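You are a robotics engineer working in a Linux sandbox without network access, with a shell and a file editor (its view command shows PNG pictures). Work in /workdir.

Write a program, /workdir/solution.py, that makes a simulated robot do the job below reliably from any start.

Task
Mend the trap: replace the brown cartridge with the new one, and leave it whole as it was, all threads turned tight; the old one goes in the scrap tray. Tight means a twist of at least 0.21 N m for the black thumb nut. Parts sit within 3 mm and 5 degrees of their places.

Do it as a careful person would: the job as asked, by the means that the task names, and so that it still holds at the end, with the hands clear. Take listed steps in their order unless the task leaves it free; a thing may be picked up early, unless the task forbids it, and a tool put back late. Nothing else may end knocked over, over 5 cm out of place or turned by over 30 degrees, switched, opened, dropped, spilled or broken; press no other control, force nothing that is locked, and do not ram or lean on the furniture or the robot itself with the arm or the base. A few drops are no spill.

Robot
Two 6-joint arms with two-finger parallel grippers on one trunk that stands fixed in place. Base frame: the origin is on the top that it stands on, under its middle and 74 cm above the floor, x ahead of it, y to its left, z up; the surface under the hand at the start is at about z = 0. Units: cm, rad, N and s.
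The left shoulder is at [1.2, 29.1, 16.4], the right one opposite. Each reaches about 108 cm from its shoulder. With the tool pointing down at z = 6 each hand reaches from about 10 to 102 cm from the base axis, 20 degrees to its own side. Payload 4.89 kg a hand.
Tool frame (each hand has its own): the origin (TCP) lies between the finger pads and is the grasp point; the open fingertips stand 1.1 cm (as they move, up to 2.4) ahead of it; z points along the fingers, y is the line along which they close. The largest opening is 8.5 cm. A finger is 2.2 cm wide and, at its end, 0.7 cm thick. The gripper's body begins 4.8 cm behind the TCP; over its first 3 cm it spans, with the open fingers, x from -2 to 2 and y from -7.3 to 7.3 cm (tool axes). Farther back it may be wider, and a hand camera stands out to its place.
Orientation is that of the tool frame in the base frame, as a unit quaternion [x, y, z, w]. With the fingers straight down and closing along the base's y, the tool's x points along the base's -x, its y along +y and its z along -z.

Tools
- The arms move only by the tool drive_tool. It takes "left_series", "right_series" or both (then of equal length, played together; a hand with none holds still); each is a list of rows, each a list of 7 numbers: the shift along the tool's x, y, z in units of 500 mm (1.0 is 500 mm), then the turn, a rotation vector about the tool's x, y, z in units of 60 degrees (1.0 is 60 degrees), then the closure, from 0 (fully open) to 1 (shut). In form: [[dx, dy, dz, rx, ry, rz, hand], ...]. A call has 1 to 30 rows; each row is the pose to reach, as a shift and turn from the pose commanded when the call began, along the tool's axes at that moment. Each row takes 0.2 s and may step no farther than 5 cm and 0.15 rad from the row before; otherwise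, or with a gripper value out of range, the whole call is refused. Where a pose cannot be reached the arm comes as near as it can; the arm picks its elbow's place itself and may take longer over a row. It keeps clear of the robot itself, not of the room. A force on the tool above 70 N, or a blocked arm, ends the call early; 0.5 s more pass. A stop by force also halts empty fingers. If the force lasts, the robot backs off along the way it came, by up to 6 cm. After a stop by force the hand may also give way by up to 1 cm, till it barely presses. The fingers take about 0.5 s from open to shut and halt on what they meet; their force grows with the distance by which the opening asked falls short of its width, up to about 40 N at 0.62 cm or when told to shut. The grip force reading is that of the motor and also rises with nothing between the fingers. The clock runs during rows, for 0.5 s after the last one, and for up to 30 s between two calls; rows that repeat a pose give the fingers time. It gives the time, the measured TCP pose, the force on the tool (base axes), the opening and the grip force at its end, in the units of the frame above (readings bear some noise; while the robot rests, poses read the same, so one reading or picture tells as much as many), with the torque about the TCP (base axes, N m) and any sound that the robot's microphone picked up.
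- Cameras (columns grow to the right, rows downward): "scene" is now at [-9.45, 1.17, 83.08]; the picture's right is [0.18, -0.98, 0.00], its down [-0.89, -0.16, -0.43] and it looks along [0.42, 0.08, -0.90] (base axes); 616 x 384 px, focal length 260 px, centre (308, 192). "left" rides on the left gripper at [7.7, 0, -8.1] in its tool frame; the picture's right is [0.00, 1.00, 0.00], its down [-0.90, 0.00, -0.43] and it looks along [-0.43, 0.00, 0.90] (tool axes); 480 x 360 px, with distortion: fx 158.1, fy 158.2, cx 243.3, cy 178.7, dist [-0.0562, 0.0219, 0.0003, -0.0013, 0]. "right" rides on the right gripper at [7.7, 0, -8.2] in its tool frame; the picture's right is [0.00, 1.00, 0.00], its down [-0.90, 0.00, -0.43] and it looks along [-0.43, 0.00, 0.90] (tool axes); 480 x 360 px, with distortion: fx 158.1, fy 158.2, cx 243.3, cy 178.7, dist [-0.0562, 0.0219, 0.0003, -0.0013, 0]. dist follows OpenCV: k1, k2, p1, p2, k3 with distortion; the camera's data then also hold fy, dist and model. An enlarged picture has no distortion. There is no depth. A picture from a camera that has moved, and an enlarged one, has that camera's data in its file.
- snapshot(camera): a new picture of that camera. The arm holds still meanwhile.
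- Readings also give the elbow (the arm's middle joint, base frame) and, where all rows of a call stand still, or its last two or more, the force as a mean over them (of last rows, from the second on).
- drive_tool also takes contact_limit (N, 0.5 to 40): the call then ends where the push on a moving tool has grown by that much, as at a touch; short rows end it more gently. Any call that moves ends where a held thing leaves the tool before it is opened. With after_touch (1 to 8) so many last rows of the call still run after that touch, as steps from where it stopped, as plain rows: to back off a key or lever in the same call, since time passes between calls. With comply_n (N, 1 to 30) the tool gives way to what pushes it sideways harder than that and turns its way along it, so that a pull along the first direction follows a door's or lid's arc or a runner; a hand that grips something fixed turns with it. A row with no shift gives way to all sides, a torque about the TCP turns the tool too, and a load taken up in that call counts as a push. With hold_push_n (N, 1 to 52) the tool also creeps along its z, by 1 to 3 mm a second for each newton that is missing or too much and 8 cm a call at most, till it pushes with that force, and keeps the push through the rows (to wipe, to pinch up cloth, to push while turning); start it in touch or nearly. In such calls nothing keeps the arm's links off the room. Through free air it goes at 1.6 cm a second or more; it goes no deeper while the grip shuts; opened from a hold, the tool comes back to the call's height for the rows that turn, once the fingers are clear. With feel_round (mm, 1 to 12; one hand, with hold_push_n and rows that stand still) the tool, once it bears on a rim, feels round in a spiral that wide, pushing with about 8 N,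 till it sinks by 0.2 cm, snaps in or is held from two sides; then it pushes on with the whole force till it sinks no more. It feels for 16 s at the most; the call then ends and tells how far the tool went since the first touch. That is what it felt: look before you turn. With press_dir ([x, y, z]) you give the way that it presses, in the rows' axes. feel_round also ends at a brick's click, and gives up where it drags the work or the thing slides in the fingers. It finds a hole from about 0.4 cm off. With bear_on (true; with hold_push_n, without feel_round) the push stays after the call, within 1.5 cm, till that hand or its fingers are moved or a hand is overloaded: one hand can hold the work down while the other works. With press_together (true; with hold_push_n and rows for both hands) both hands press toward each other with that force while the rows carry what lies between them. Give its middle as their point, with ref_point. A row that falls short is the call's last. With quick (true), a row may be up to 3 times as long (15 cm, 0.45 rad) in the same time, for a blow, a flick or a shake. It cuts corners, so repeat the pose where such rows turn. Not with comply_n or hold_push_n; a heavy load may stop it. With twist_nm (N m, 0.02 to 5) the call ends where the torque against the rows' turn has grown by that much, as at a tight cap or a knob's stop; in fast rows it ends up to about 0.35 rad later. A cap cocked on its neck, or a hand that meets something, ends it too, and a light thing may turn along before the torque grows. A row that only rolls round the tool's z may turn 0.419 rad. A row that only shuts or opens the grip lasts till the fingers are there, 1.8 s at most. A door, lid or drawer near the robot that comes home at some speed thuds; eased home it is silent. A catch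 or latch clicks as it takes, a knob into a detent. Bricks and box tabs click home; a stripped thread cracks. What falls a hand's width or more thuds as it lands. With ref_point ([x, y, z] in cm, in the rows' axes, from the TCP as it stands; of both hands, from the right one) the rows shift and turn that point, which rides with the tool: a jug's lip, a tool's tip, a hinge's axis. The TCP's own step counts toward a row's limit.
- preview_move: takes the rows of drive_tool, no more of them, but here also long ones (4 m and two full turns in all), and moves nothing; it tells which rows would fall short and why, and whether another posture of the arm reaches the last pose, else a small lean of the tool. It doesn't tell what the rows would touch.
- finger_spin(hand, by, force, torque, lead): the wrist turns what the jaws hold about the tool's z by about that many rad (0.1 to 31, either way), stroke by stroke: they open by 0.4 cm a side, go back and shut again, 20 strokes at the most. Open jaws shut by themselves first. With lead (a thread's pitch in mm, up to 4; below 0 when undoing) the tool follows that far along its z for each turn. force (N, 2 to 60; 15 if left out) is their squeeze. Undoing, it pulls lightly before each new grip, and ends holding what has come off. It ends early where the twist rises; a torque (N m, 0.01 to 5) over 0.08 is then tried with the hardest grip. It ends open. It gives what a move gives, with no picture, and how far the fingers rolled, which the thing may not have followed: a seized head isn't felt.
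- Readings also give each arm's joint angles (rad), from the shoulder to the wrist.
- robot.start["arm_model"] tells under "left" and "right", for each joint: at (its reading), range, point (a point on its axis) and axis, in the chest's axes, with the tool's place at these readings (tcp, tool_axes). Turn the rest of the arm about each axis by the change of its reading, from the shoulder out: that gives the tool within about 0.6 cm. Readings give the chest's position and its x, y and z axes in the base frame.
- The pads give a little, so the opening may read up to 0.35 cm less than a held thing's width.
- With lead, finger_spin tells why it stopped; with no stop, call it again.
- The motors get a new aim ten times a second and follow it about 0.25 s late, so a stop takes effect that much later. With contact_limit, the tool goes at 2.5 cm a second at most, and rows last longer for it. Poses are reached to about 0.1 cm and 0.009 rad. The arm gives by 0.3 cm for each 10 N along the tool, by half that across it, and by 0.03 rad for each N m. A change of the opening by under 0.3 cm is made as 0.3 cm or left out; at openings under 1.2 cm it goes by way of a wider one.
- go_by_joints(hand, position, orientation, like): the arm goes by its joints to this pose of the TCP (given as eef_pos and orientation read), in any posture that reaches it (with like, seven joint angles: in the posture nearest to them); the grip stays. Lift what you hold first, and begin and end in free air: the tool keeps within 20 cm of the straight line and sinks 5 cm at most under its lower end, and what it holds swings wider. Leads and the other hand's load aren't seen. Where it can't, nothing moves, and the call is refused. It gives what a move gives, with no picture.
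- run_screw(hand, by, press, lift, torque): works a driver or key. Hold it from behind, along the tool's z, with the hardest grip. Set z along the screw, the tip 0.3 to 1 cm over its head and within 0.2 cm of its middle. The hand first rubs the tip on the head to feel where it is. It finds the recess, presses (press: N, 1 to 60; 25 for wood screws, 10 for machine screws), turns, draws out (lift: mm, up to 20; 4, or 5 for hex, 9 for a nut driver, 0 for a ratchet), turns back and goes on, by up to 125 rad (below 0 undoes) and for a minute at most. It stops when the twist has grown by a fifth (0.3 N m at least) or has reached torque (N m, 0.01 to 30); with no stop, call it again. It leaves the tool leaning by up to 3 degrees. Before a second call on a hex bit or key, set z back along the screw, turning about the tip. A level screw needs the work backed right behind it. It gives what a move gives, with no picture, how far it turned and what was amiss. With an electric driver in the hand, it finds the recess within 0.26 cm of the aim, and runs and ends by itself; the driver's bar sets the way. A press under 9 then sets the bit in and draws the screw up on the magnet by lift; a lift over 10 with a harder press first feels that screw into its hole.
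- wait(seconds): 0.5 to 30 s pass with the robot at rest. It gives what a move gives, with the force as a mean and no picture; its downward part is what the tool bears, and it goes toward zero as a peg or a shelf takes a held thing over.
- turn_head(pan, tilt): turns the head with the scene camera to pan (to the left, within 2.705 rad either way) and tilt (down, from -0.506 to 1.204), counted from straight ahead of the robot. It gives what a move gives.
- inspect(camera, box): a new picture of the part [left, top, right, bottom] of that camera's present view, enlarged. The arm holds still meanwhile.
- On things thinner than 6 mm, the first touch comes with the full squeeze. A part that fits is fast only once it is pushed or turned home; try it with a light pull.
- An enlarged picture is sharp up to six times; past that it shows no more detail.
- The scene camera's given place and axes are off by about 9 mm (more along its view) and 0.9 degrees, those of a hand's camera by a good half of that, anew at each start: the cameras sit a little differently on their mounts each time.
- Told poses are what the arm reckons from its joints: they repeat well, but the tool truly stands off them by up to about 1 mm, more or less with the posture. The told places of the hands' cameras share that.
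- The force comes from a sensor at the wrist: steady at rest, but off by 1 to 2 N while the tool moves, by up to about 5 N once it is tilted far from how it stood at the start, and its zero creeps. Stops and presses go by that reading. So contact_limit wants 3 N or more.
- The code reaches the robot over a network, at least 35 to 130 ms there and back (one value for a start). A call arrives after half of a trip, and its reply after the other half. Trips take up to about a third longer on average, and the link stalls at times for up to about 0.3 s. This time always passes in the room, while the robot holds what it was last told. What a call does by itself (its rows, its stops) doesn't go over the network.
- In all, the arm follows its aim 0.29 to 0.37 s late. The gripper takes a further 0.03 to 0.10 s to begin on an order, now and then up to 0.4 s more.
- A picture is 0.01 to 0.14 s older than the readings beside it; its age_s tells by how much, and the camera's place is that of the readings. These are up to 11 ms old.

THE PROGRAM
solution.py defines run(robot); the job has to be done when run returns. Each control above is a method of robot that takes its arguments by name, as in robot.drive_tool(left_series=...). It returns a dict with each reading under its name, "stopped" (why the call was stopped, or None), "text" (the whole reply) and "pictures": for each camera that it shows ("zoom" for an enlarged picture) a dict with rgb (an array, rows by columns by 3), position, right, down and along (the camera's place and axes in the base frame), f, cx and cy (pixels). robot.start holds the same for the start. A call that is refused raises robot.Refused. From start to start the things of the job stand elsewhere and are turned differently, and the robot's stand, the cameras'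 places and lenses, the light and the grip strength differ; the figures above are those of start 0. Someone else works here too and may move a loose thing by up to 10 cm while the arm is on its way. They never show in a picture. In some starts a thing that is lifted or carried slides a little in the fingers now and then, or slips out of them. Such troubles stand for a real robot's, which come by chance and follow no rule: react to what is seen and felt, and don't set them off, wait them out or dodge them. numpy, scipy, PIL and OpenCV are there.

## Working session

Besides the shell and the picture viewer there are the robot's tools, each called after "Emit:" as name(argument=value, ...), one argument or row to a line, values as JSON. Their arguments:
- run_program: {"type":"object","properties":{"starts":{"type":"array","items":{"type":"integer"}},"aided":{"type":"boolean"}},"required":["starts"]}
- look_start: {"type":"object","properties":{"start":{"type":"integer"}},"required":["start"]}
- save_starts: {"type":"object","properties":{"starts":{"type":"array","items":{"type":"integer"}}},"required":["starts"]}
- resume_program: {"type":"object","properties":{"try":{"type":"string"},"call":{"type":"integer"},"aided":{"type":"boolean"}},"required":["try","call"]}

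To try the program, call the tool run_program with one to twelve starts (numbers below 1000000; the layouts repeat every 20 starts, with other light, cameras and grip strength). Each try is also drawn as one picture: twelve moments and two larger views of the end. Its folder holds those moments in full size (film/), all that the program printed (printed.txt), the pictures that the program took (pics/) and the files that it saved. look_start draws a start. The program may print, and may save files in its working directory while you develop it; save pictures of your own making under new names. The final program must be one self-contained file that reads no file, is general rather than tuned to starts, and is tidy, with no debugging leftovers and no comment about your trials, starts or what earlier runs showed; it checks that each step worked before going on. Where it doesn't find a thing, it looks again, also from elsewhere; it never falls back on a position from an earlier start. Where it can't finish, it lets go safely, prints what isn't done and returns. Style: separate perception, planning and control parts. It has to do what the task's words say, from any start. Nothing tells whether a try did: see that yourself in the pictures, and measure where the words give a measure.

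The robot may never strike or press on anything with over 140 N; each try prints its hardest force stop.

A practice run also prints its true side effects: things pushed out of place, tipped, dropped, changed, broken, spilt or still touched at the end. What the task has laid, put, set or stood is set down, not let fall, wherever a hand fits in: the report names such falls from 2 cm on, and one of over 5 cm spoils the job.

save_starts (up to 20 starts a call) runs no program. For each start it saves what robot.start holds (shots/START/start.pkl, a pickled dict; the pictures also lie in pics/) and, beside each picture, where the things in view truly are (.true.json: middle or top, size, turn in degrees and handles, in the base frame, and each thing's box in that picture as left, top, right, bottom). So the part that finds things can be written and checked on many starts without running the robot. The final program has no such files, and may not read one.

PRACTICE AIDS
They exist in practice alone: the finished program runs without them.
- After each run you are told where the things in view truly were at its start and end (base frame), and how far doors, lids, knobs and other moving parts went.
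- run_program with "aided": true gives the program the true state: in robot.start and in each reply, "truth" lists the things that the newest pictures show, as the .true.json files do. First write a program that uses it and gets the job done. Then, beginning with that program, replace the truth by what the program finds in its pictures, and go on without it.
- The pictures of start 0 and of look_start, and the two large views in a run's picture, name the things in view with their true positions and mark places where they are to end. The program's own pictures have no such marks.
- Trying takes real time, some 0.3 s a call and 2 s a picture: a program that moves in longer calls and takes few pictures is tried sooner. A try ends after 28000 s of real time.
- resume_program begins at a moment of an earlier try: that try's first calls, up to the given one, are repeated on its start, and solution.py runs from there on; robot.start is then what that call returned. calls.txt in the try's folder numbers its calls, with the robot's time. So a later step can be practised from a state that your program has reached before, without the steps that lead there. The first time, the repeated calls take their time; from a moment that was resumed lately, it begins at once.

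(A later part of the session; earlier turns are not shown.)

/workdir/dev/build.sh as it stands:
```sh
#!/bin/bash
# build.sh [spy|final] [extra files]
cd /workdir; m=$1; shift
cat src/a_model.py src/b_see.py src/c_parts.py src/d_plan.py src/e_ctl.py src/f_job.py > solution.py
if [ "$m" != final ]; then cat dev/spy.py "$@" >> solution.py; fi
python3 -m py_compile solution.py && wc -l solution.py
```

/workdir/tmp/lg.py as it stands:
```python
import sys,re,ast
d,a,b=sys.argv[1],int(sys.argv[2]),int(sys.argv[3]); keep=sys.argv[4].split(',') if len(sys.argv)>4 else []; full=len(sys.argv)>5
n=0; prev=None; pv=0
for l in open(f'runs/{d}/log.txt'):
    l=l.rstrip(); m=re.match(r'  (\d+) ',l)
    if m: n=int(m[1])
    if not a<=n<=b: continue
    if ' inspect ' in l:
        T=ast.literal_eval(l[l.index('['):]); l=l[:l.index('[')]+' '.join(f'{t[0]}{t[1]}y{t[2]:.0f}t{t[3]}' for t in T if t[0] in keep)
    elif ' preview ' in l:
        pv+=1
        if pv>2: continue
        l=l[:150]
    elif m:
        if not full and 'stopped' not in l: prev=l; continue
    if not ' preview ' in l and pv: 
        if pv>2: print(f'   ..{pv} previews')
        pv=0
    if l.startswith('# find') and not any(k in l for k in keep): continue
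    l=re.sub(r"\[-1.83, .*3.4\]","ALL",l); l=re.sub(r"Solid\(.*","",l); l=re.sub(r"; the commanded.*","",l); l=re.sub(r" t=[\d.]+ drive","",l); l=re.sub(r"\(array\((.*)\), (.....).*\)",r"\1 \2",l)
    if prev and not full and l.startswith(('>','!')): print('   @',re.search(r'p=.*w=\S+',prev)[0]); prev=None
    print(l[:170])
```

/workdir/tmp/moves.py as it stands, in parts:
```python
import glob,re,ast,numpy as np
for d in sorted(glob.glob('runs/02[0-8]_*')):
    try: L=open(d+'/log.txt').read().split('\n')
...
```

Emit:
run_program(
  starts=[69,71,73,74,75,76,77,78,79,80,81,82],
  aided=true,
)

```text
start 69: the program ran to its end; ended at 1283 s after 693 calls; force stops 0; side effects: none; picture: runs/032_start69/film.png
truly, at the start (base frame, cm): new cartridge middle [11.8, -12.2, 2.8], turned -94.0 degrees; clear trap hood middle [23.5, 0.0, 6.8], turned -90.0 degrees; red clamp bar middle [23.5, 0.0, 10.9], turned -90.0 degrees; black thumb nut middle [23.5, 4.4, 12.4], turned -90.0 degrees; black thumb nut middle [23.5, -4.4, 12.4], turned -90.0 degrees; brown cartridge middle [23.5, 0.0, 6.1], turned -90.0 degrees; scrap tray top [25.5, 24.0, 0.4], turned -90.0 degrees; leaflet middle [45.8, 1.9, 13.3], turned -91.0 degrees; cream stem knob middle [38.5, -25.0, 2.8], turned 90.0 degrees; cream stem knob middle [38.5, -31.0, 2.8], turned 90.0 degrees; scrap tray middle [25.5, 24.0, 2.0], turned -90.0 degrees; cream stem knob middle [31.9, -25.0, 2.8], turned -90.0 degrees; cream stem knob middle [31.9, -31.0, 2.8], turned -90.0 degrees; fittings board middle [28.5, -28.0, 1.5], turned -90.0 degrees; centring ring middle [27.9, -25.0, 1.8], turned -90.0 degrees; centring ring middle [27.9, -31.0, 1.8], turned -90.0 degrees
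truly, at the end (base frame, cm): new cartridge middle [23.6, 0.0, 6.1], turned -94.0 degrees; clear trap hood middle [23.5, 0.0, 6.8], turned -89.0 degrees; red clamp bar middle [23.5, 0.0, 10.9], turned -90.0 degrees; black thumb nut middle [23.5, 4.4, 12.4], turned -92.0 degrees; black thumb nut middle [23.5, -4.4, 12.4], turned -91.0 degrees; brown cartridge middle [25.7, 24.0, 3.2], turned -90.0 degrees; scrap tray top [25.5, 24.0, 0.4], turned -90.0 degrees; leaflet middle [45.8, 1.9, 13.3], turned -91.0 degrees; scrap tray middle [25.5, 24.0, 2.0], turned -90.0 degrees; cream stem knob middle [31.9, -25.0, 2.8], turned -90.0 degrees; hose nipple middle [23.3, -25.0, 2.6], turned -90.0 degrees; knurled union nut middle [18.5, -24.7, 1.9], turned -90.0 degrees; centring ring middle [27.9, -25.0, 1.8], turned -90.0 degrees; cream stem knob middle [38.5, -25.0, 2.8], turned 90.0 degrees
[[-92.0, -92.0], [45], [40]]

start 71: the program ran to its end; ended at 1369 s after 734 calls; force stops 0; side effects: none; picture: runs/032_start71/film.png
truly, at the start (base frame, cm): new cartridge middle [15.5, 0.2, 2.8], turned -22.0 degrees; clear trap hood middle [23.5, 5.0, 6.8], turned -90.0 degrees; red clamp bar middle [23.5, 5.0, 10.9], turned -90.0 degrees; black thumb nut middle [23.5, 9.4, 12.4], turned -90.0 degrees; black thumb nut middle [23.5, 0.6, 12.4], turned -90.0 degrees; brown cartridge middle [23.5, 5.0, 6.1], turned -90.0 degrees; scrap tray top [25.5, 29.0, 0.4], turned -90.0 degrees; leaflet middle [51.0, 8.0, 13.3], turned -79.0 degrees; cream stem knob middle [38.5, -20.0, 2.8], turned 90.0 degrees; cream stem knob middle [38.5, -26.0, 2.8], turned 90.0 degrees; cream stem knob middle [31.9, -20.0, 2.8], turned -90.0 degrees; cream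 stem knob middle [31.9, -26.0, 2.8], turned -90.0 degrees; fittings board middle [28.5, -23.0, 1.5], turned -90.0 degrees; scrap tray middle [25.5, 29.0, 2.0], turned -90.0 degrees; centring ring middle [27.9, -20.0, 1.8], turned -90.0 degrees
truly, at the end (base frame, cm): new cartridge middle [23.5, 5.1, 6.1], turned 68.0 degrees; clear trap hood middle [23.5, 5.0, 6.8], turned -90.0 degrees; red clamp bar middle [23.5, 5.0, 10.9], turned -90.0 degrees; black thumb nut middle [23.5, 9.4, 12.4], turned 103.0 degrees; black thumb nut middle [23.5, 0.6, 12.4], turned -90.0 degrees; brown cartridge middle [25.3, 29.0, 3.2], turned -90.0 degrees; scrap tray top [25.5, 29.0, 0.4], turned -90.0 degrees; leaflet middle [51.0, 8.0, 13.3], turned -79.0 degrees; scrap tray middle [25.5, 29.0, 2.0], turned -90.0 degrees; cream stem knob middle [31.9, -20.0, 2.8], turned -90.0 degrees; hose nipple middle [23.3, -20.0, 2.6], turned -90.0 degrees; knurled union nut middle [18.5, -19.7, 1.9], turned -90.0 degrees; centring ring middle [27.9, -20.0, 1.8], turned -90.0 degrees; cream stem knob middle [38.5, -20.0, 2.8], turned 90.0 degrees
[[-91.0, 103.0], [26, 40], [24, 47]]

start 73: the program ran to its end; ended at 1309 s after 706 calls; force stops 0; side effects: none; picture: runs/032_start73/film.png
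truly, at the start (base frame, cm): new cartridge middle [16.7, -17.6, 2.8], turned -60.0 degrees; clear trap hood middle [28.5, -5.0, 6.8], turned -90.0 degrees; red clamp bar middle [28.5, -5.0, 10.9], turned -90.0 degrees; black thumb nut middle [28.5, -0.6, 12.4], turned -90.0 degrees; black thumb nut middle [28.5, -9.4, 12.4], turned -90.0 degrees; brown cartridge middle [28.5, -5.0, 6.1], turned -90.0 degrees; scrap tray top [30.5, 19.0, 0.4], turned -90.0 degrees; leaflet middle [58.4, -16.0, 13.3], turned -91.0 degrees; cream stem knob middle [43.5, -30.0, 2.8], turned 90.0 degrees; cream stem knob middle [43.5, -36.0, 2.8], turned 90.0 degrees; cream stem knob middle [36.9, -30.0, 2.8], turned -90.0 degrees; cream stem knob middle [36.9, -36.0, 2.8], turned -90.0 degrees; fittings board middle [33.5, -33.0, 1.5], turned -90.0 degrees; leaflet middle [61.9, -62.0, 13.3], turned -90.0 degrees; scrap tray middle [30.5, 19.0, 2.0], turned -90.0 degrees; centring ring middle [32.9, -30.0, 1.8], turned -90.0 degrees
truly, at the end (base frame, cm): new cartridge middle [28.5, -5.0, 6.1], turned -59.0 degrees; clear trap hood middle [28.5, -5.0, 6.8], turned -90.0 degrees; red clamp bar middle [28.5, -5.0, 10.9], turned -89.0 degrees; black thumb nut middle [28.5, -0.6, 12.4], turned -91.0 degrees; black thumb nut middle [28.5, -9.4, 12.4], turned -85.0 degrees; brown cartridge middle [30.4, 19.1, 3.2], turned -90.0 degrees; scrap tray top [30.5, 19.0, 0.4], turned -90.0 degrees; scrap tray middle [30.5, 19.0, 2.0], turned -90.0 degrees; leaflet middle [58.4, -16.0, 13.3], turned -91.0 degrees; hose nipple middle [28.3, -30.0, 2.6], turned -90.0 degrees; cream stem knob middle [36.9, -30.0, 2.8], turned -90.0 degrees; knurled union nut middle [23.5, -29.7, 1.9], turned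 -90.0 degrees; centring ring middle [32.9, -30.0, 1.8], turned -90.0 degrees; cream stem knob middle [43.5, -30.0, 2.8], turned 90.0 degrees
[[-86.0, -91.0], [43], [34]]

start 74: the program ran to its end; ended at 1278 s after 693 calls; force stops 0; side effects: none; picture: runs/032_start74/film.png
truly, at the start (base frame, cm): new cartridge middle [43.8, -0.2, 2.8], turned 101.0 degrees; clear trap hood middle [28.5, -5.0, 6.8], turned -90.0 degrees; red clamp bar middle [28.5, -5.0, 10.9], turned -90.0 degrees; black thumb nut middle [28.5, -0.6, 12.4], turned -90.0 degrees; black thumb nut middle [28.5, -9.4, 12.4], turned -90.0 degrees; brown cartridge middle [28.5, -5.0, 6.1], turned -90.0 degrees; scrap tray top [30.5, 19.0, 0.4], turned -90.0 degrees; cream stem knob middle [43.5, -36.0, 2.8], turned 90.0 degrees; cream stem knob middle [43.5, -30.0, 2.8], turned 90.0 degrees; cream stem knob middle [36.9, -36.0, 2.8], turned -90.0 degrees; leaflet middle [61.9, -62.0, 13.3], turned -90.0 degrees; cream stem knob middle [36.9, -30.0, 2.8], turned -90.0 degrees; leaflet middle [60.6, 0.5, 13.3], turned -86.0 degrees; fittings board middle [33.5, -33.0, 1.5], turned -90.0 degrees; centring ring middle [32.9, -36.0, 1.8], turned -90.0 degrees; centring ring middle [32.9, -30.0, 1.8], turned -90.0 degrees
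truly, at the end (base frame, cm): new cartridge middle [28.5, -5.0, 6.1], turned 116.0 degrees; clear trap hood middle [28.5, -5.0, 6.8], turned -90.0 degrees; red clamp bar middle [28.5, -5.0, 10.9], turned -90.0 degrees; black thumb nut middle [28.5, -0.6, 12.4], turned -91.0 degrees; black thumb nut middle [28.5, -9.4, 12.4], turned -88.0 degrees; brown cartridge middle [30.3, 19.1, 3.2], turned -90.0 degrees; scrap tray top [30.5, 19.0, 0.4], turned -90.0 degrees; scrap tray middle [30.5, 19.0, 2.0], turned -90.0 degrees; leaflet middle [60.6, 0.5, 13.3], turned -86.0 degrees; hose nipple middle [28.3, -30.0, 2.6], turned -90.0 degrees; cream stem knob middle [36.9, -30.0, 2.8], turned -90.0 degrees; knurled union nut middle [23.5, -29.7, 1.9], turned -90.0 degrees; centring ring middle [32.9, -30.0, 1.8], turned -90.0 degrees; cream stem knob middle [43.5, -30.0, 2.8], turned 90.0 degrees
[[-88.0, -91.0], [37], [38]]

start 75: the program ran to its end; ended at 1235 s after 669 calls; force stops 0; side effects: none; picture: runs/032_start75/film.png
truly, at the start (base frame, cm): new cartridge middle [14.5, -12.2, 2.8], turned -1.0 degrees; clear trap hood middle [28.5, -5.0, 6.8], turned -90.0 degrees; red clamp bar middle [28.5, -5.0, 10.9], turned -90.0 degrees; black thumb nut middle [28.5, -0.6, 12.4], turned -90.0 degrees; black thumb nut middle [28.5, -9.4, 12.4], turned -90.0 degrees; brown cartridge middle [28.5, -5.0, 6.1], turned -90.0 degrees; scrap tray top [30.5, 19.0, 0.4], turned -90.0 degrees; cream stem knob middle [43.5, -30.0, 2.8], turned 90.0 degrees; cream stem knob middle [43.5, -36.0, 2.8], turned 90.0 degrees; cream stem knob middle [36.9, -30.0, 2.8], turned -90.0 degrees; cream stem knob middle [36.9, -36.0, 2.8], turned -90.0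 degrees; fittings board middle [33.5, -33.0, 1.5], turned -90.0 degrees; leaflet middle [59.2, 2.6, 13.3], turned -95.0 degrees; centring ring middle [32.9, -30.0, 1.8], turned -90.0 degrees; centring ring middle [32.9, -36.0, 1.8], turned -90.0 degrees; hose nipple middle [28.3, -30.0, 2.6], turned -90.0 degrees
truly, at the end (base frame, cm): new cartridge middle [28.5, -5.1, 6.1], turned -8.0 degrees; clear trap hood middle [28.5, -4.9, 6.8], turned -94.0 degrees; red clamp bar middle [28.5, -5.0, 10.9], turned -90.0 degrees; black thumb nut middle [28.5, -0.6, 12.4], turned -91.0 degrees; black thumb nut middle [28.5, -9.4, 12.4], turned -81.0 degrees; brown cartridge middle [30.4, 19.2, 3.2], turned -90.0 degrees; scrap tray top [30.5, 19.0, 0.4], turned -90.0 degrees; scrap tray middle [30.5, 19.0, 2.0], turned -90.0 degrees; leaflet middle [59.2, 2.6, 13.3], turned -95.0 degrees; cream stem knob middle [36.9, -30.0, 2.8], turned -90.0 degrees; hose nipple middle [28.3, -30.0, 2.6], turned -90.0 degrees; knurled union nut middle [23.5, -29.7, 1.9], turned -90.0 degrees; centring ring middle [32.9, -30.0, 1.8], turned -90.0 degrees; cream stem knob middle [43.5, -30.0, 2.8], turned 90.0 degrees
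[[-81.0, -92.0], [28, 35], [26, 35]]

start 76: the program ran to its end; ended at 1308 s after 678 calls; force stops 0; side effects: none; picture: runs/032_start76/film.png
truly, at the start (base frame, cm): new cartridge middle [37.5, -14.5, 2.8], turned -118.0 degrees; clear trap hood middle [28.5, -5.0, 6.8], turned -90.0 degrees; red clamp bar middle [28.5, -5.0, 10.9], turned -90.0 degrees; black thumb nut middle [28.5, -0.6, 12.4], turned -90.0 degrees; black thumb nut middle [28.5, -9.4, 12.4], turned -90.0 degrees; brown cartridge middle [28.5, -5.0, 6.1], turned -90.0 degrees; scrap tray top [30.5, 19.0, 0.4], turned -90.0 degrees; leaflet middle [55.0, -3.3, 13.3], turned -86.0 degrees; cream stem knob middle [43.5, -36.0, 2.8], turned 90.0 degrees; cream stem knob middle [43.5, -30.0, 2.8], turned 90.0 degrees; cream stem knob middle [36.9, -36.0, 2.8], turned -90.0 degrees; cream stem knob middle [36.9, -30.0, 2.8], turned -90.0 degrees; scrap tray middle [30.5, 19.0, 2.0], turned -90.0 degrees; leaflet middle [61.9, -62.0, 13.3], turned -90.0 degrees; fittings board middle [33.5, -33.0, 1.5], turned -90.0 degrees
truly, at the end (base frame, cm): new cartridge middle [28.5, -5.0, 6.1], turned -133.0 degrees; clear trap hood middle [28.5, -5.0, 6.8], turned -90.0 degrees; red clamp bar middle [28.5, -5.0, 10.9], turned -90.0 degrees; black thumb nut middle [28.5, -0.6, 12.4], turned -91.0 degrees; black thumb nut middle [28.5, -9.4, 12.4], turned -89.0 degrees; brown cartridge middle [30.3, 19.1, 3.2], turned -90.0 degrees; scrap tray top [30.5, 19.0, 0.4], turned -90.0 degrees; leaflet middle [55.0, -3.3, 13.3], turned -86.0 degrees; scrap tray middle [30.5, 19.0, 2.0], turned -90.0 degrees; cream stem knob middle [36.9, -30.0, 2.8], turned -90.0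 degrees; hose nipple middle [28.3, -30.0, 2.6], turned -90.0 degrees; knurled union nut middle [23.5, -29.7, 1.9], turned -90.0 degrees; centring ring middle [32.9, -30.0, 1.8], turned -90.0 degrees; cream stem knob middle [43.5, -30.0, 2.8], turned 90.0 degrees
[[-89.0, -92.0], [39], [39]]

start 77: the program ran to its end; ended at 1320 s after 690 calls; force stops 0; side effects: none; picture: runs/032_start77/film.png
truly, at the start (base frame, cm): new cartridge middle [11.5, -5.7, 2.8], turned 124.0 degrees; clear trap hood middle [23.5, 5.0, 6.8], turned -90.0 degrees; red clamp bar middle [23.5, 5.0, 10.9], turned -90.0 degrees; black thumb nut middle [23.5, 9.4, 12.4], turned -90.0 degrees; black thumb nut middle [23.5, 0.6, 12.4], turned -90.0 degrees; brown cartridge middle [23.5, 5.0, 6.1], turned -90.0 degrees; scrap tray top [25.5, 29.0, 0.4], turned -90.0 degrees; leaflet middle [50.9, 14.0, 13.3], turned -75.0 degrees; scrap tray middle [25.5, 29.0, 2.0], turned -90.0 degrees; cream stem knob middle [38.5, -20.0, 2.8], turned 90.0 degrees; cream stem knob middle [38.5, -26.0, 2.8], turned 90.0 degrees; cream stem knob middle [31.9, -20.0, 2.8], turned -90.0 degrees; cream stem knob middle [31.9, -26.0, 2.8], turned -90.0 degrees; fittings board middle [28.5, -23.0, 1.5], turned -90.0 degrees; centring ring middle [27.9, -20.0, 1.8], turned -90.0 degrees
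truly, at the end (base frame, cm): new cartridge middle [23.5, 5.1, 6.0], turned 79.0 degrees; clear trap hood middle [23.5, 5.0, 6.8], turned -89.0 degrees; red clamp bar middle [23.5, 5.0, 10.9], turned -90.0 degrees; black thumb nut middle [23.5, 9.4, 12.4], turned -86.0 degrees; black thumb nut middle [23.5, 0.6, 12.4], turned -97.0 degrees; brown cartridge middle [25.5, 28.9, 3.2], turned -90.0 degrees; scrap tray top [25.5, 29.0, 0.4], turned -90.0 degrees; leaflet middle [50.9, 14.0, 13.3], turned -75.0 degrees; scrap tray middle [25.5, 29.0, 2.0], turned -90.0 degrees; hose nipple middle [23.3, -20.0, 2.6], turned -90.0 degrees; cream stem knob middle [31.9, -20.0, 2.8], turned -90.0 degrees; knurled union nut middle [18.5, -19.7, 1.9], turned -90.0 degrees; centring ring middle [27.9, -20.0, 1.8], turned -90.0 degrees; cream stem knob middle [38.5, -20.0, 2.8], turned 90.0 degrees
[[-98.0, -86.0], [39], [39]]

start 78: the program ran to its end; ended at 1336 s after 729 calls; force stops 0; side effects: none; picture: runs/032_start78/film.png
truly, at the start (base frame, cm): new cartridge middle [22.5, -20.7, 2.8], turned 172.0 degrees; clear trap hood middle [28.5, -5.0, 6.8], turned -90.0 degrees; red clamp bar middle [28.5, -5.0, 10.9], turned -90.0 degrees; black thumb nut middle [28.5, -0.6, 12.4], turned -90.0 degrees; black thumb nut middle [28.5, -9.4, 12.4], turned -90.0 degrees; brown cartridge middle [28.5, -5.0, 6.1], turned -90.0 degrees; scrap tray top [30.5, 19.0, 0.4], turned -90.0 degrees; leaflet middle [58.8, -1.0, 13.3], turned -81.0 degrees; cream stem knob middle [43.5, -30.0, 2.8], turned 90.0 degrees; cream stem knob middle [43.5, -36.0, 2.8], turned 90.0 degrees; cream stem knob middle [36.9, -30.0, 2.8], turned -90.0 degrees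; cream stem knob middle [36.9, -36.0, 2.8], turned -90.0 degrees; fittings board middle [33.5, -33.0, 1.5], turned -90.0 degrees; scrap tray middle [30.5, 19.0, 2.0], turned -90.0 degrees; centring ring middle [32.9, -30.0, 1.8], turned -90.0 degrees; centring ring middle [32.9, -36.0, 1.8], turned -90.0 degrees
truly, at the end (base frame, cm): new cartridge middle [28.6, -5.0, 6.1], turned 132.0 degrees; clear trap hood middle [28.6, -5.0, 6.8], turned -90.0 degrees; red clamp bar middle [28.5, -5.0, 10.9], turned -89.0 degrees; black thumb nut middle [28.5, -0.6, 12.4], turned 6.0 degrees; black thumb nut middle [28.5, -9.4, 12.4], turned -88.0 degrees; brown cartridge middle [30.2, 19.1, 3.2], turned -90.0 degrees; scrap tray top [30.5, 19.0, 0.4], turned -90.0 degrees; scrap tray middle [30.5, 19.0, 2.0], turned -90.0 degrees; leaflet middle [58.8, -1.0, 13.3], turned -81.0 degrees; cream stem knob middle [36.9, -30.0, 2.8], turned -90.0 degrees; hose nipple middle [28.3, -30.0, 2.6], turned -90.0 degrees; knurled union nut middle [23.5, -29.7, 1.9], turned -90.0 degrees; centring ring middle [32.9, -30.0, 1.8], turned -90.0 degrees; cream stem knob middle [43.5, -30.0, 2.8], turned 90.0 degrees
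[[-88.0, 6.0], [48], [32, 53]]
['211:the fingers did not get hold of the new cartridge']

start 79: the program ran to its end; ended at 1319 s after 677 calls; force stops 0; side effects: none; picture: runs/032_start79/film.png
truly, at the start (base frame, cm): new cartridge middle [38.7, 0.4, 2.8], turned 94.0 degrees; clear trap hood middle [28.5, -5.0, 6.8], turned -90.0 degrees; red clamp bar middle [28.5, -5.0, 10.9], turned -90.0 degrees; black thumb nut middle [28.5, -0.6, 12.4], turned -90.0 degrees; black thumb nut middle [28.5, -9.4, 12.4], turned -90.0 degrees; brown cartridge middle [28.5, -5.0, 6.1], turned -90.0 degrees; scrap tray top [30.5, 19.0, 0.4], turned -90.0 degrees; leaflet middle [55.3, -0.9, 13.3], turned -84.0 degrees; cream stem knob middle [43.5, -36.0, 2.8], turned 90.0 degrees; leaflet middle [61.9, -62.0, 13.3], turned -90.0 degrees; cream stem knob middle [43.5, -30.0, 2.8], turned 90.0 degrees; cream stem knob middle [36.9, -36.0, 2.8], turned -90.0 degrees; cream stem knob middle [36.9, -30.0, 2.8], turned -90.0 degrees; fittings board middle [33.5, -33.0, 1.5], turned -90.0 degrees; centring ring middle [32.9, -36.0, 1.8], turned -90.0 degrees; centring ring middle [32.9, -30.0, 1.8], turned -90.0 degrees
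truly, at the end (base frame, cm): new cartridge middle [28.5, -5.0, 6.1], turned 139.0 degrees; clear trap hood middle [28.5, -5.0, 6.8], turned -86.0 degrees; red clamp bar middle [28.5, -5.0, 10.9], turned -90.0 degrees; black thumb nut middle [28.5, -0.6, 12.4], turned -91.0 degrees; black thumb nut middle [28.5, -9.4, 12.4], turned -83.0 degrees; brown cartridge middle [30.4, 19.1, 3.2], turned -90.0 degrees; scrap tray top [30.5, 19.0, 0.4], turned -90.0 degrees; leaflet middle [55.3, -0.9, 13.3], turned -84.0 degrees; scrap tray middle [30.5, 19.0, 2.0], turned -90.0 degrees; cream stem knob middle [36.9, -30.0, 2.8], turned -90.0 degrees; hose nipple middle [28.3, -30.0, 2.6], turned -90.0 degrees; knurled union nut middle [23.5, -29.7, 1.9], turned -90.0 degrees; centring ring middle [32.9, -30.0, 1.8], turned -90.0 degrees; cream stem knob middle [43.5, -30.0, 2.8], turned 90.0 degrees
[[-83.0, -92.0], [46], [47]]

start 80: the program ran to its end; ended at 1396 s after 737 calls; force stops 0; side effects: none; picture: runs/032_start80/film.png
truly, at the start (base frame, cm): new cartridge middle [28.0, -20.1, 2.8], turned 31.0 degrees; clear trap hood middle [28.5, -5.0, 6.8], turned -90.0 degrees; red clamp bar middle [28.5, -5.0, 10.9], turned -90.0 degrees; black thumb nut middle [28.5, -0.6, 12.4], turned -90.0 degrees; black thumb nut middle [28.5, -9.4, 12.4], turned -90.0 degrees; brown cartridge middle [28.5, -5.0, 6.1], turned -90.0 degrees; scrap tray top [30.5, 19.0, 0.4], turned -90.0 degrees; cream stem knob middle [43.5, -30.0, 2.8], turned 90.0 degrees; cream stem knob middle [43.5, -36.0, 2.8], turned 90.0 degrees; cream stem knob middle [36.9, -30.0, 2.8], turned -90.0 degrees; leaflet middle [56.9, 0.9, 13.3], turned -80.0 degrees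; cream stem knob middle [36.9, -36.0, 2.8], turned -90.0 degrees; fittings board middle [33.5, -33.0, 1.5], turned -90.0 degrees; centring ring middle [32.9, -30.0, 1.8], turned -90.0 degrees; centring ring middle [32.9, -36.0, 1.8], turned -90.0 degrees; hose nipple middle [28.3, -30.0, 2.6], turned -90.0 degrees
truly, at the end (base frame, cm): new cartridge middle [28.5, -5.0, 6.1], turned 167.0 degrees; clear trap hood middle [28.5, -5.1, 6.8], turned -87.0 degrees; red clamp bar middle [28.5, -5.0, 10.9], turned -89.0 degrees; black thumb nut middle [28.5, -0.6, 12.4], turned -93.0 degrees; black thumb nut middle [28.5, -9.4, 12.4], turned 149.0 degrees; brown cartridge middle [30.2, 19.1, 3.2], turned -90.0 degrees; scrap tray top [30.5, 19.0, 0.4], turned -90.0 degrees; leaflet middle [56.9, 0.9, 13.3], turned -80.0 degrees; scrap tray middle [30.5, 19.0, 2.0], turned -90.0 degrees; cream stem knob middle [36.9, -30.0, 2.8], turned -90.0 degrees; hose nipple middle [28.3, -30.0, 2.6], turned -90.0 degrees; knurled union nut middle [23.5, -29.7, 1.9], turned -90.0 degrees; centring ring middle [32.9, -30.0, 1.8], turned -90.0 degrees; cream stem knob middle [43.5, -30.0, 2.8], turned 90.0 degrees
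[[149.0, -94.0], [29, 52], [30, 51]]

start 81: the program ran to its end; ended at 1388 s after 705 calls; force stops 0; side effects: none; picture: runs/032_start81/film.png
truly, at the start (base frame, cm): new cartridge middle [40.0, -12.2, 2.8], turned 8.0 degrees; clear trap hood middle [28.5, -5.0, 6.8], turned -90.0 degrees; red clamp bar middle [28.5, -5.0, 10.9], turned -90.0 degrees; black thumb nut middle [28.5, -0.6, 12.4], turned -90.0 degrees; black thumb nut middle [28.5, -9.4, 12.4], turned -90.0 degrees; brown cartridge middle [28.5, -5.0, 6.1], turned -90.0 degrees; scrap tray top [30.5, 19.0, 0.4], turned -90.0 degrees; cream stem knob middle [43.5, -30.0, 2.8], turned 90.0 degrees; leaflet middle [61.7, -10.8, 13.3], turned -91.0 degrees; cream stem knob middle [43.5, -36.0, 2.8], turned 90.0 degrees; cream stem knob middle [36.9, -30.0, 2.8], turned -90.0 degrees; cream stem knob middle [36.9, -36.0, 2.8], turned -90.0 degrees; fittings board middle [33.5, -33.0, 1.5], turned -90.0 degrees; centring ring middle [32.9, -30.0, 1.8], turned -90.0 degrees; scrap tray middle [30.5, 19.0, 2.0], turned -90.0 degrees; centring ring middle [32.9, -36.0, 1.8], turned -90.0 degrees
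truly, at the end (base frame, cm): new cartridge middle [28.5, -4.9, 6.1], turned 8.0 degrees; clear trap hood middle [28.5, -4.9, 6.8], turned -90.0 degrees; red clamp bar middle [28.5, -5.0, 10.9], turned -90.0 degrees; black thumb nut middle [28.5, -0.6, 12.4], turned -89.0 degrees; black thumb nut middle [28.5, -9.4, 12.4], turned -86.0 degrees; brown cartridge middle [30.1, 19.1, 3.2], turned -90.0 degrees; scrap tray top [30.5, 19.0, 0.4], turned -90.0 degrees; scrap tray middle [30.5, 19.0, 2.0], turned -90.0 degrees; leaflet middle [61.7, -10.8, 13.3], turned -91.0 degrees; cream stem knob middle [36.9, -30.0, 2.8], turned -90.0 degrees; hose nipple middle [28.3, -30.0, 2.6], turned -90.0 degrees; knurled union nut middle [23.5, -29.7, 1.9], turned -90.0 degrees; centring ring middle [32.9, -30.0, 1.8], turned -90.0 degrees; cream stem knob middle [43.5, -30.0, 2.8], turned 90.0 degrees
[[-86.0, -91.0], [18, 41], [32, 52]]

start 82: the program ran to its end; ended at 1329 s after 689 calls; force stops 0; side effects: none; picture: runs/032_start82/film.png
truly, at the start (base frame, cm): new cartridge middle [41.7, -5.6, 2.8], turned -87.0 degrees; clear trap hood middle [28.5, -5.0, 6.8], turned -90.0 degrees; red clamp bar middle [28.5, -5.0, 10.9], turned -90.0 degrees; black thumb nut middle [28.5, -0.6, 12.4], turned -90.0 degrees; black thumb nut middle [28.5, -9.4, 12.4], turned -90.0 degrees; brown cartridge middle [28.5, -5.0, 6.1], turned -90.0 degrees; scrap tray top [30.5, 19.0, 0.4], turned -90.0 degrees; cream stem knob middle [43.5, -36.0, 2.8], turned 90.0 degrees; cream stem knob middle [43.5, -30.0, 2.8], turned 90.0 degrees; cream stem knob middle [36.9, -36.0, 2.8], turned -90.0 degrees; cream stem knob middle [36.9, -30.0, 2.8],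 turned -90.0 degrees; leaflet middle [60.1, -7.2, 13.3], turned -93.0 degrees; fittings board middle [33.5, -33.0, 1.5], turned -90.0 degrees; leaflet middle [61.9, -62.0, 13.3], turned -90.0 degrees; centring ring middle [32.9, -36.0, 1.8], turned -90.0 degrees; centring ring middle [32.9, -30.0, 1.8], turned -90.0 degrees
truly, at the end (base frame, cm): new cartridge middle [28.5, -5.0, 6.1], turned -87.0 degrees; clear trap hood middle [28.5, -4.9, 6.8], turned -90.0 degrees; red clamp bar middle [28.5, -5.0, 10.9], turned -90.0 degrees; black thumb nut middle [28.5, -0.6, 12.4], turned -79.0 degrees; black thumb nut middle [28.5, -9.4, 12.4], turned -86.0 degrees; brown cartridge middle [30.2, 19.1, 3.2], turned -82.0 degrees; scrap tray top [30.5, 19.0, 0.4], turned -90.0 degrees; scrap tray middle [30.5, 19.0, 2.0], turned -90.0 degrees; leaflet middle [60.1, -7.2, 13.3], turned -93.0 degrees; hose nipple middle [28.3, -30.0, 2.6], turned -90.0 degrees; cream stem knob middle [36.9, -30.0, 2.8], turned -90.0 degrees; knurled union nut middle [23.5, -29.7, 1.9], turned -90.0 degrees; centring ring middle [32.9, -30.0, 1.8], turned -90.0 degrees; cream stem knob middle [43.5, -30.0, 2.8], turned 90.0 degrees
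[[-87.0, -80.0], [50], [42]]
```

```bash
cd /workdir; python3 tmp/lg.py 032_start78 195 250 new,cartridge | cut -c1-190 | head -50; python3 tmp/moves.py >/dev/null; sed -i 's/02\[0-8\]_/032_/' tmp/moves.py; python3 tmp/moves.py; grep -c "heard" runs/032_*/log.txt; grep -h "hardest\|leant on" runs/032_*/log.txt | head -3
```

```text
  195 11 {'contact_limit': 4.0} p=[30.23, 19.13, 5.42] j7=-0.58 w=4.0 F=[1.1, -0.1, 0.9] Tz=0.01 ["stopped in row 7 (right hand): the force on the tool changed by as much
   @ p=[30.25, 19.1, 10.3] j7=-0.58 w=5.77
> fit new cartridge
> insert new cartridge 1.57 3.3
> take_upright new cartridge
> fetch new cartridge
= choose new cartridge  -> [22.6, -20.8, 5.0] -1.05 w5.7 r0
  203 inspect right new[22.5, -20.7, 2.8]y172t0
   @ p=[22.69, -20.73, 21.12] j7=1.43 w=5.77
> refresh
# find new cartridge 75 0.76 [22.49, -20.65, 2.75] z[0.0, 0.0, 1.0] err 0.05 tilt 0 0.1s
# find new cartridge 75 0.76 [22.49, -20.65, 2.75] z[0.0, 0.0, 1.0] err 0.05 tilt 0 0.1s
  206 inspect right new[22.5, -20.7, 2.8]y172t0
# find new cartridge 75 0.85 [22.52, -20.72, 2.75] z[0.0, 0.0, 1.0] err 0.03 tilt 0 0.1s
   @ p=[22.7, -20.74, 11.64] j7=1.43 w=5.77
> pick new cartridge  [22.52, -20.72, 5.0]
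   @ p=[22.57, -20.73, 5.17] j7=1.43 w=0.0
! SETBACK the fingers did not get hold of the new cartridge
> recover
   @ p=[22.56, -20.76, 21.0] j7=1.43 w=0.0
> fit new cartridge
> insert new cartridge 1.57 3.3
> take_upright new cartridge
> search new cartridge
  218 inspect right new[17.0, -18.2, 2.8]y178t0
# find new cartridge 75 0.05 [21.19, -21.8, 2.0] z[0.69, 0.73, 0.0] err 5.53 tilt 0 0.1s
# find new cartridge 8981 0.74 [17.14, -18.3, 2.75] z[0.0, 0.0, 1.0] err 0.17 tilt 0 1.1s
   @ p=[22.5, -20.72, 25.92] j7=-1.87 w=0.0
> fetch new cartridge
= choose new cartridge  -> [17.1, -18.3, 5.0] 2.36 w5.7 r0
  223 inspect right new[17.0, -18.2, 2.8]y178t0
   @ p=[17.11, -18.26, 20.98] j7=-1.75 w=5.71
> refresh
# find new cartridge 75 0.75 [17.1, -18.27, 2.75] z[0.0, 0.0, 1.0] err 0.12 tilt 0 0.1s
# find new cartridge 75 0.75 [17.1, -18.27, 2.75] z[0.0, 0.0, 1.0] err 0.12 tilt 0 0.1s
  226 inspect right new[17.0, -18.2, 2.8]y178t0
# find new cartridge 75 0.85 [17.0, -18.22, 2.75] z[0.0, 0.0, 1.0] err 0.02 tilt 0 0.1s
   @ p=[17.15, -18.26, 11.46] j7=-1.76 w=5.71
> pick new cartridge  [17.0, -18.22, 5.0]
  234 15 {'contact_limit': 5} p=[28.58, -5.04, 8.29] j7=-0.86 w=4.0 F=[0.4, 0.5, 1.3] Tz=0.02 ["stopped in row 15 (right hand): the force on the tool changed by as much a
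  240 11 {'contact_limit': 5} p=[28.48, -5.05, 11.2] j7=-0.86 w=0.0 F=[0.4, -0.6, 2.1] Tz=0.01 ["stopped in row 10 (right hand): the force on the tool changed by as much 
= height_at [28.51, -5.03, 0.0] 8.8 -> 8.8
   @ p=[28.46, -5.04, 12.69] j7=-0.86 w=0.0
> fit hood
> insert hood 1.57 3.3
> take_upright hood
> fetch hood
= choose hood  -> [17.5, -4.9, 6.0] -0.79 w7.5 r0
  247 inspect right new[28.6, -5.0, 6.1]y132t0
   @ p=[17.58, -4.82, 20.94] j7=1.70 w=7.51
032_start69 [ 11.8 -12.2]
032_start71 [15.5  0.2] hood[34.5, 4.0]->[37.3, -1.6]
032_start73 [ 16.7 -17.6]
032_start74 [43.8 -0.2]
032_start75 [ 14.5 -12.2]
032_start76 [ 37.5 -14.5]
032_start77 [11.5 -5.7]
032_start78 [ 22.5 -20.7]
032_start79 [38.7  0.4]
032_start80 [ 28.  -20.1]
032_start81 [ 40.  -12.2]
032_start82 [41.7 -5.6]
runs/032_start69/log.txt:0
runs/032_start71/log.txt:0
runs/032_start73/log.txt:0
runs/032_start74/log.txt:0
runs/032_start75/log.txt:0
runs/032_start76/log.txt:0
runs/032_start77/log.txt:0
runs/032_start78/log.txt:0
runs/032_start79/log.txt:0
runs/032_start80/log.txt:0
runs/032_start81/log.txt:0
runs/032_start82/log.txt:0
```

```bash
cd /workdir && dev/build.sh final && python3 tmp/unused.py; wc -l solution.py; grep -n -i -E "spy|truth|debug|trial|start [0-9]|run [0-9]{2,}" solution.py | head -20; python3 -m py_compile solution.py && echo ok
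```

```text
1905 solution.py
unused def run
undefined set()
1905 solution.py
ok
```

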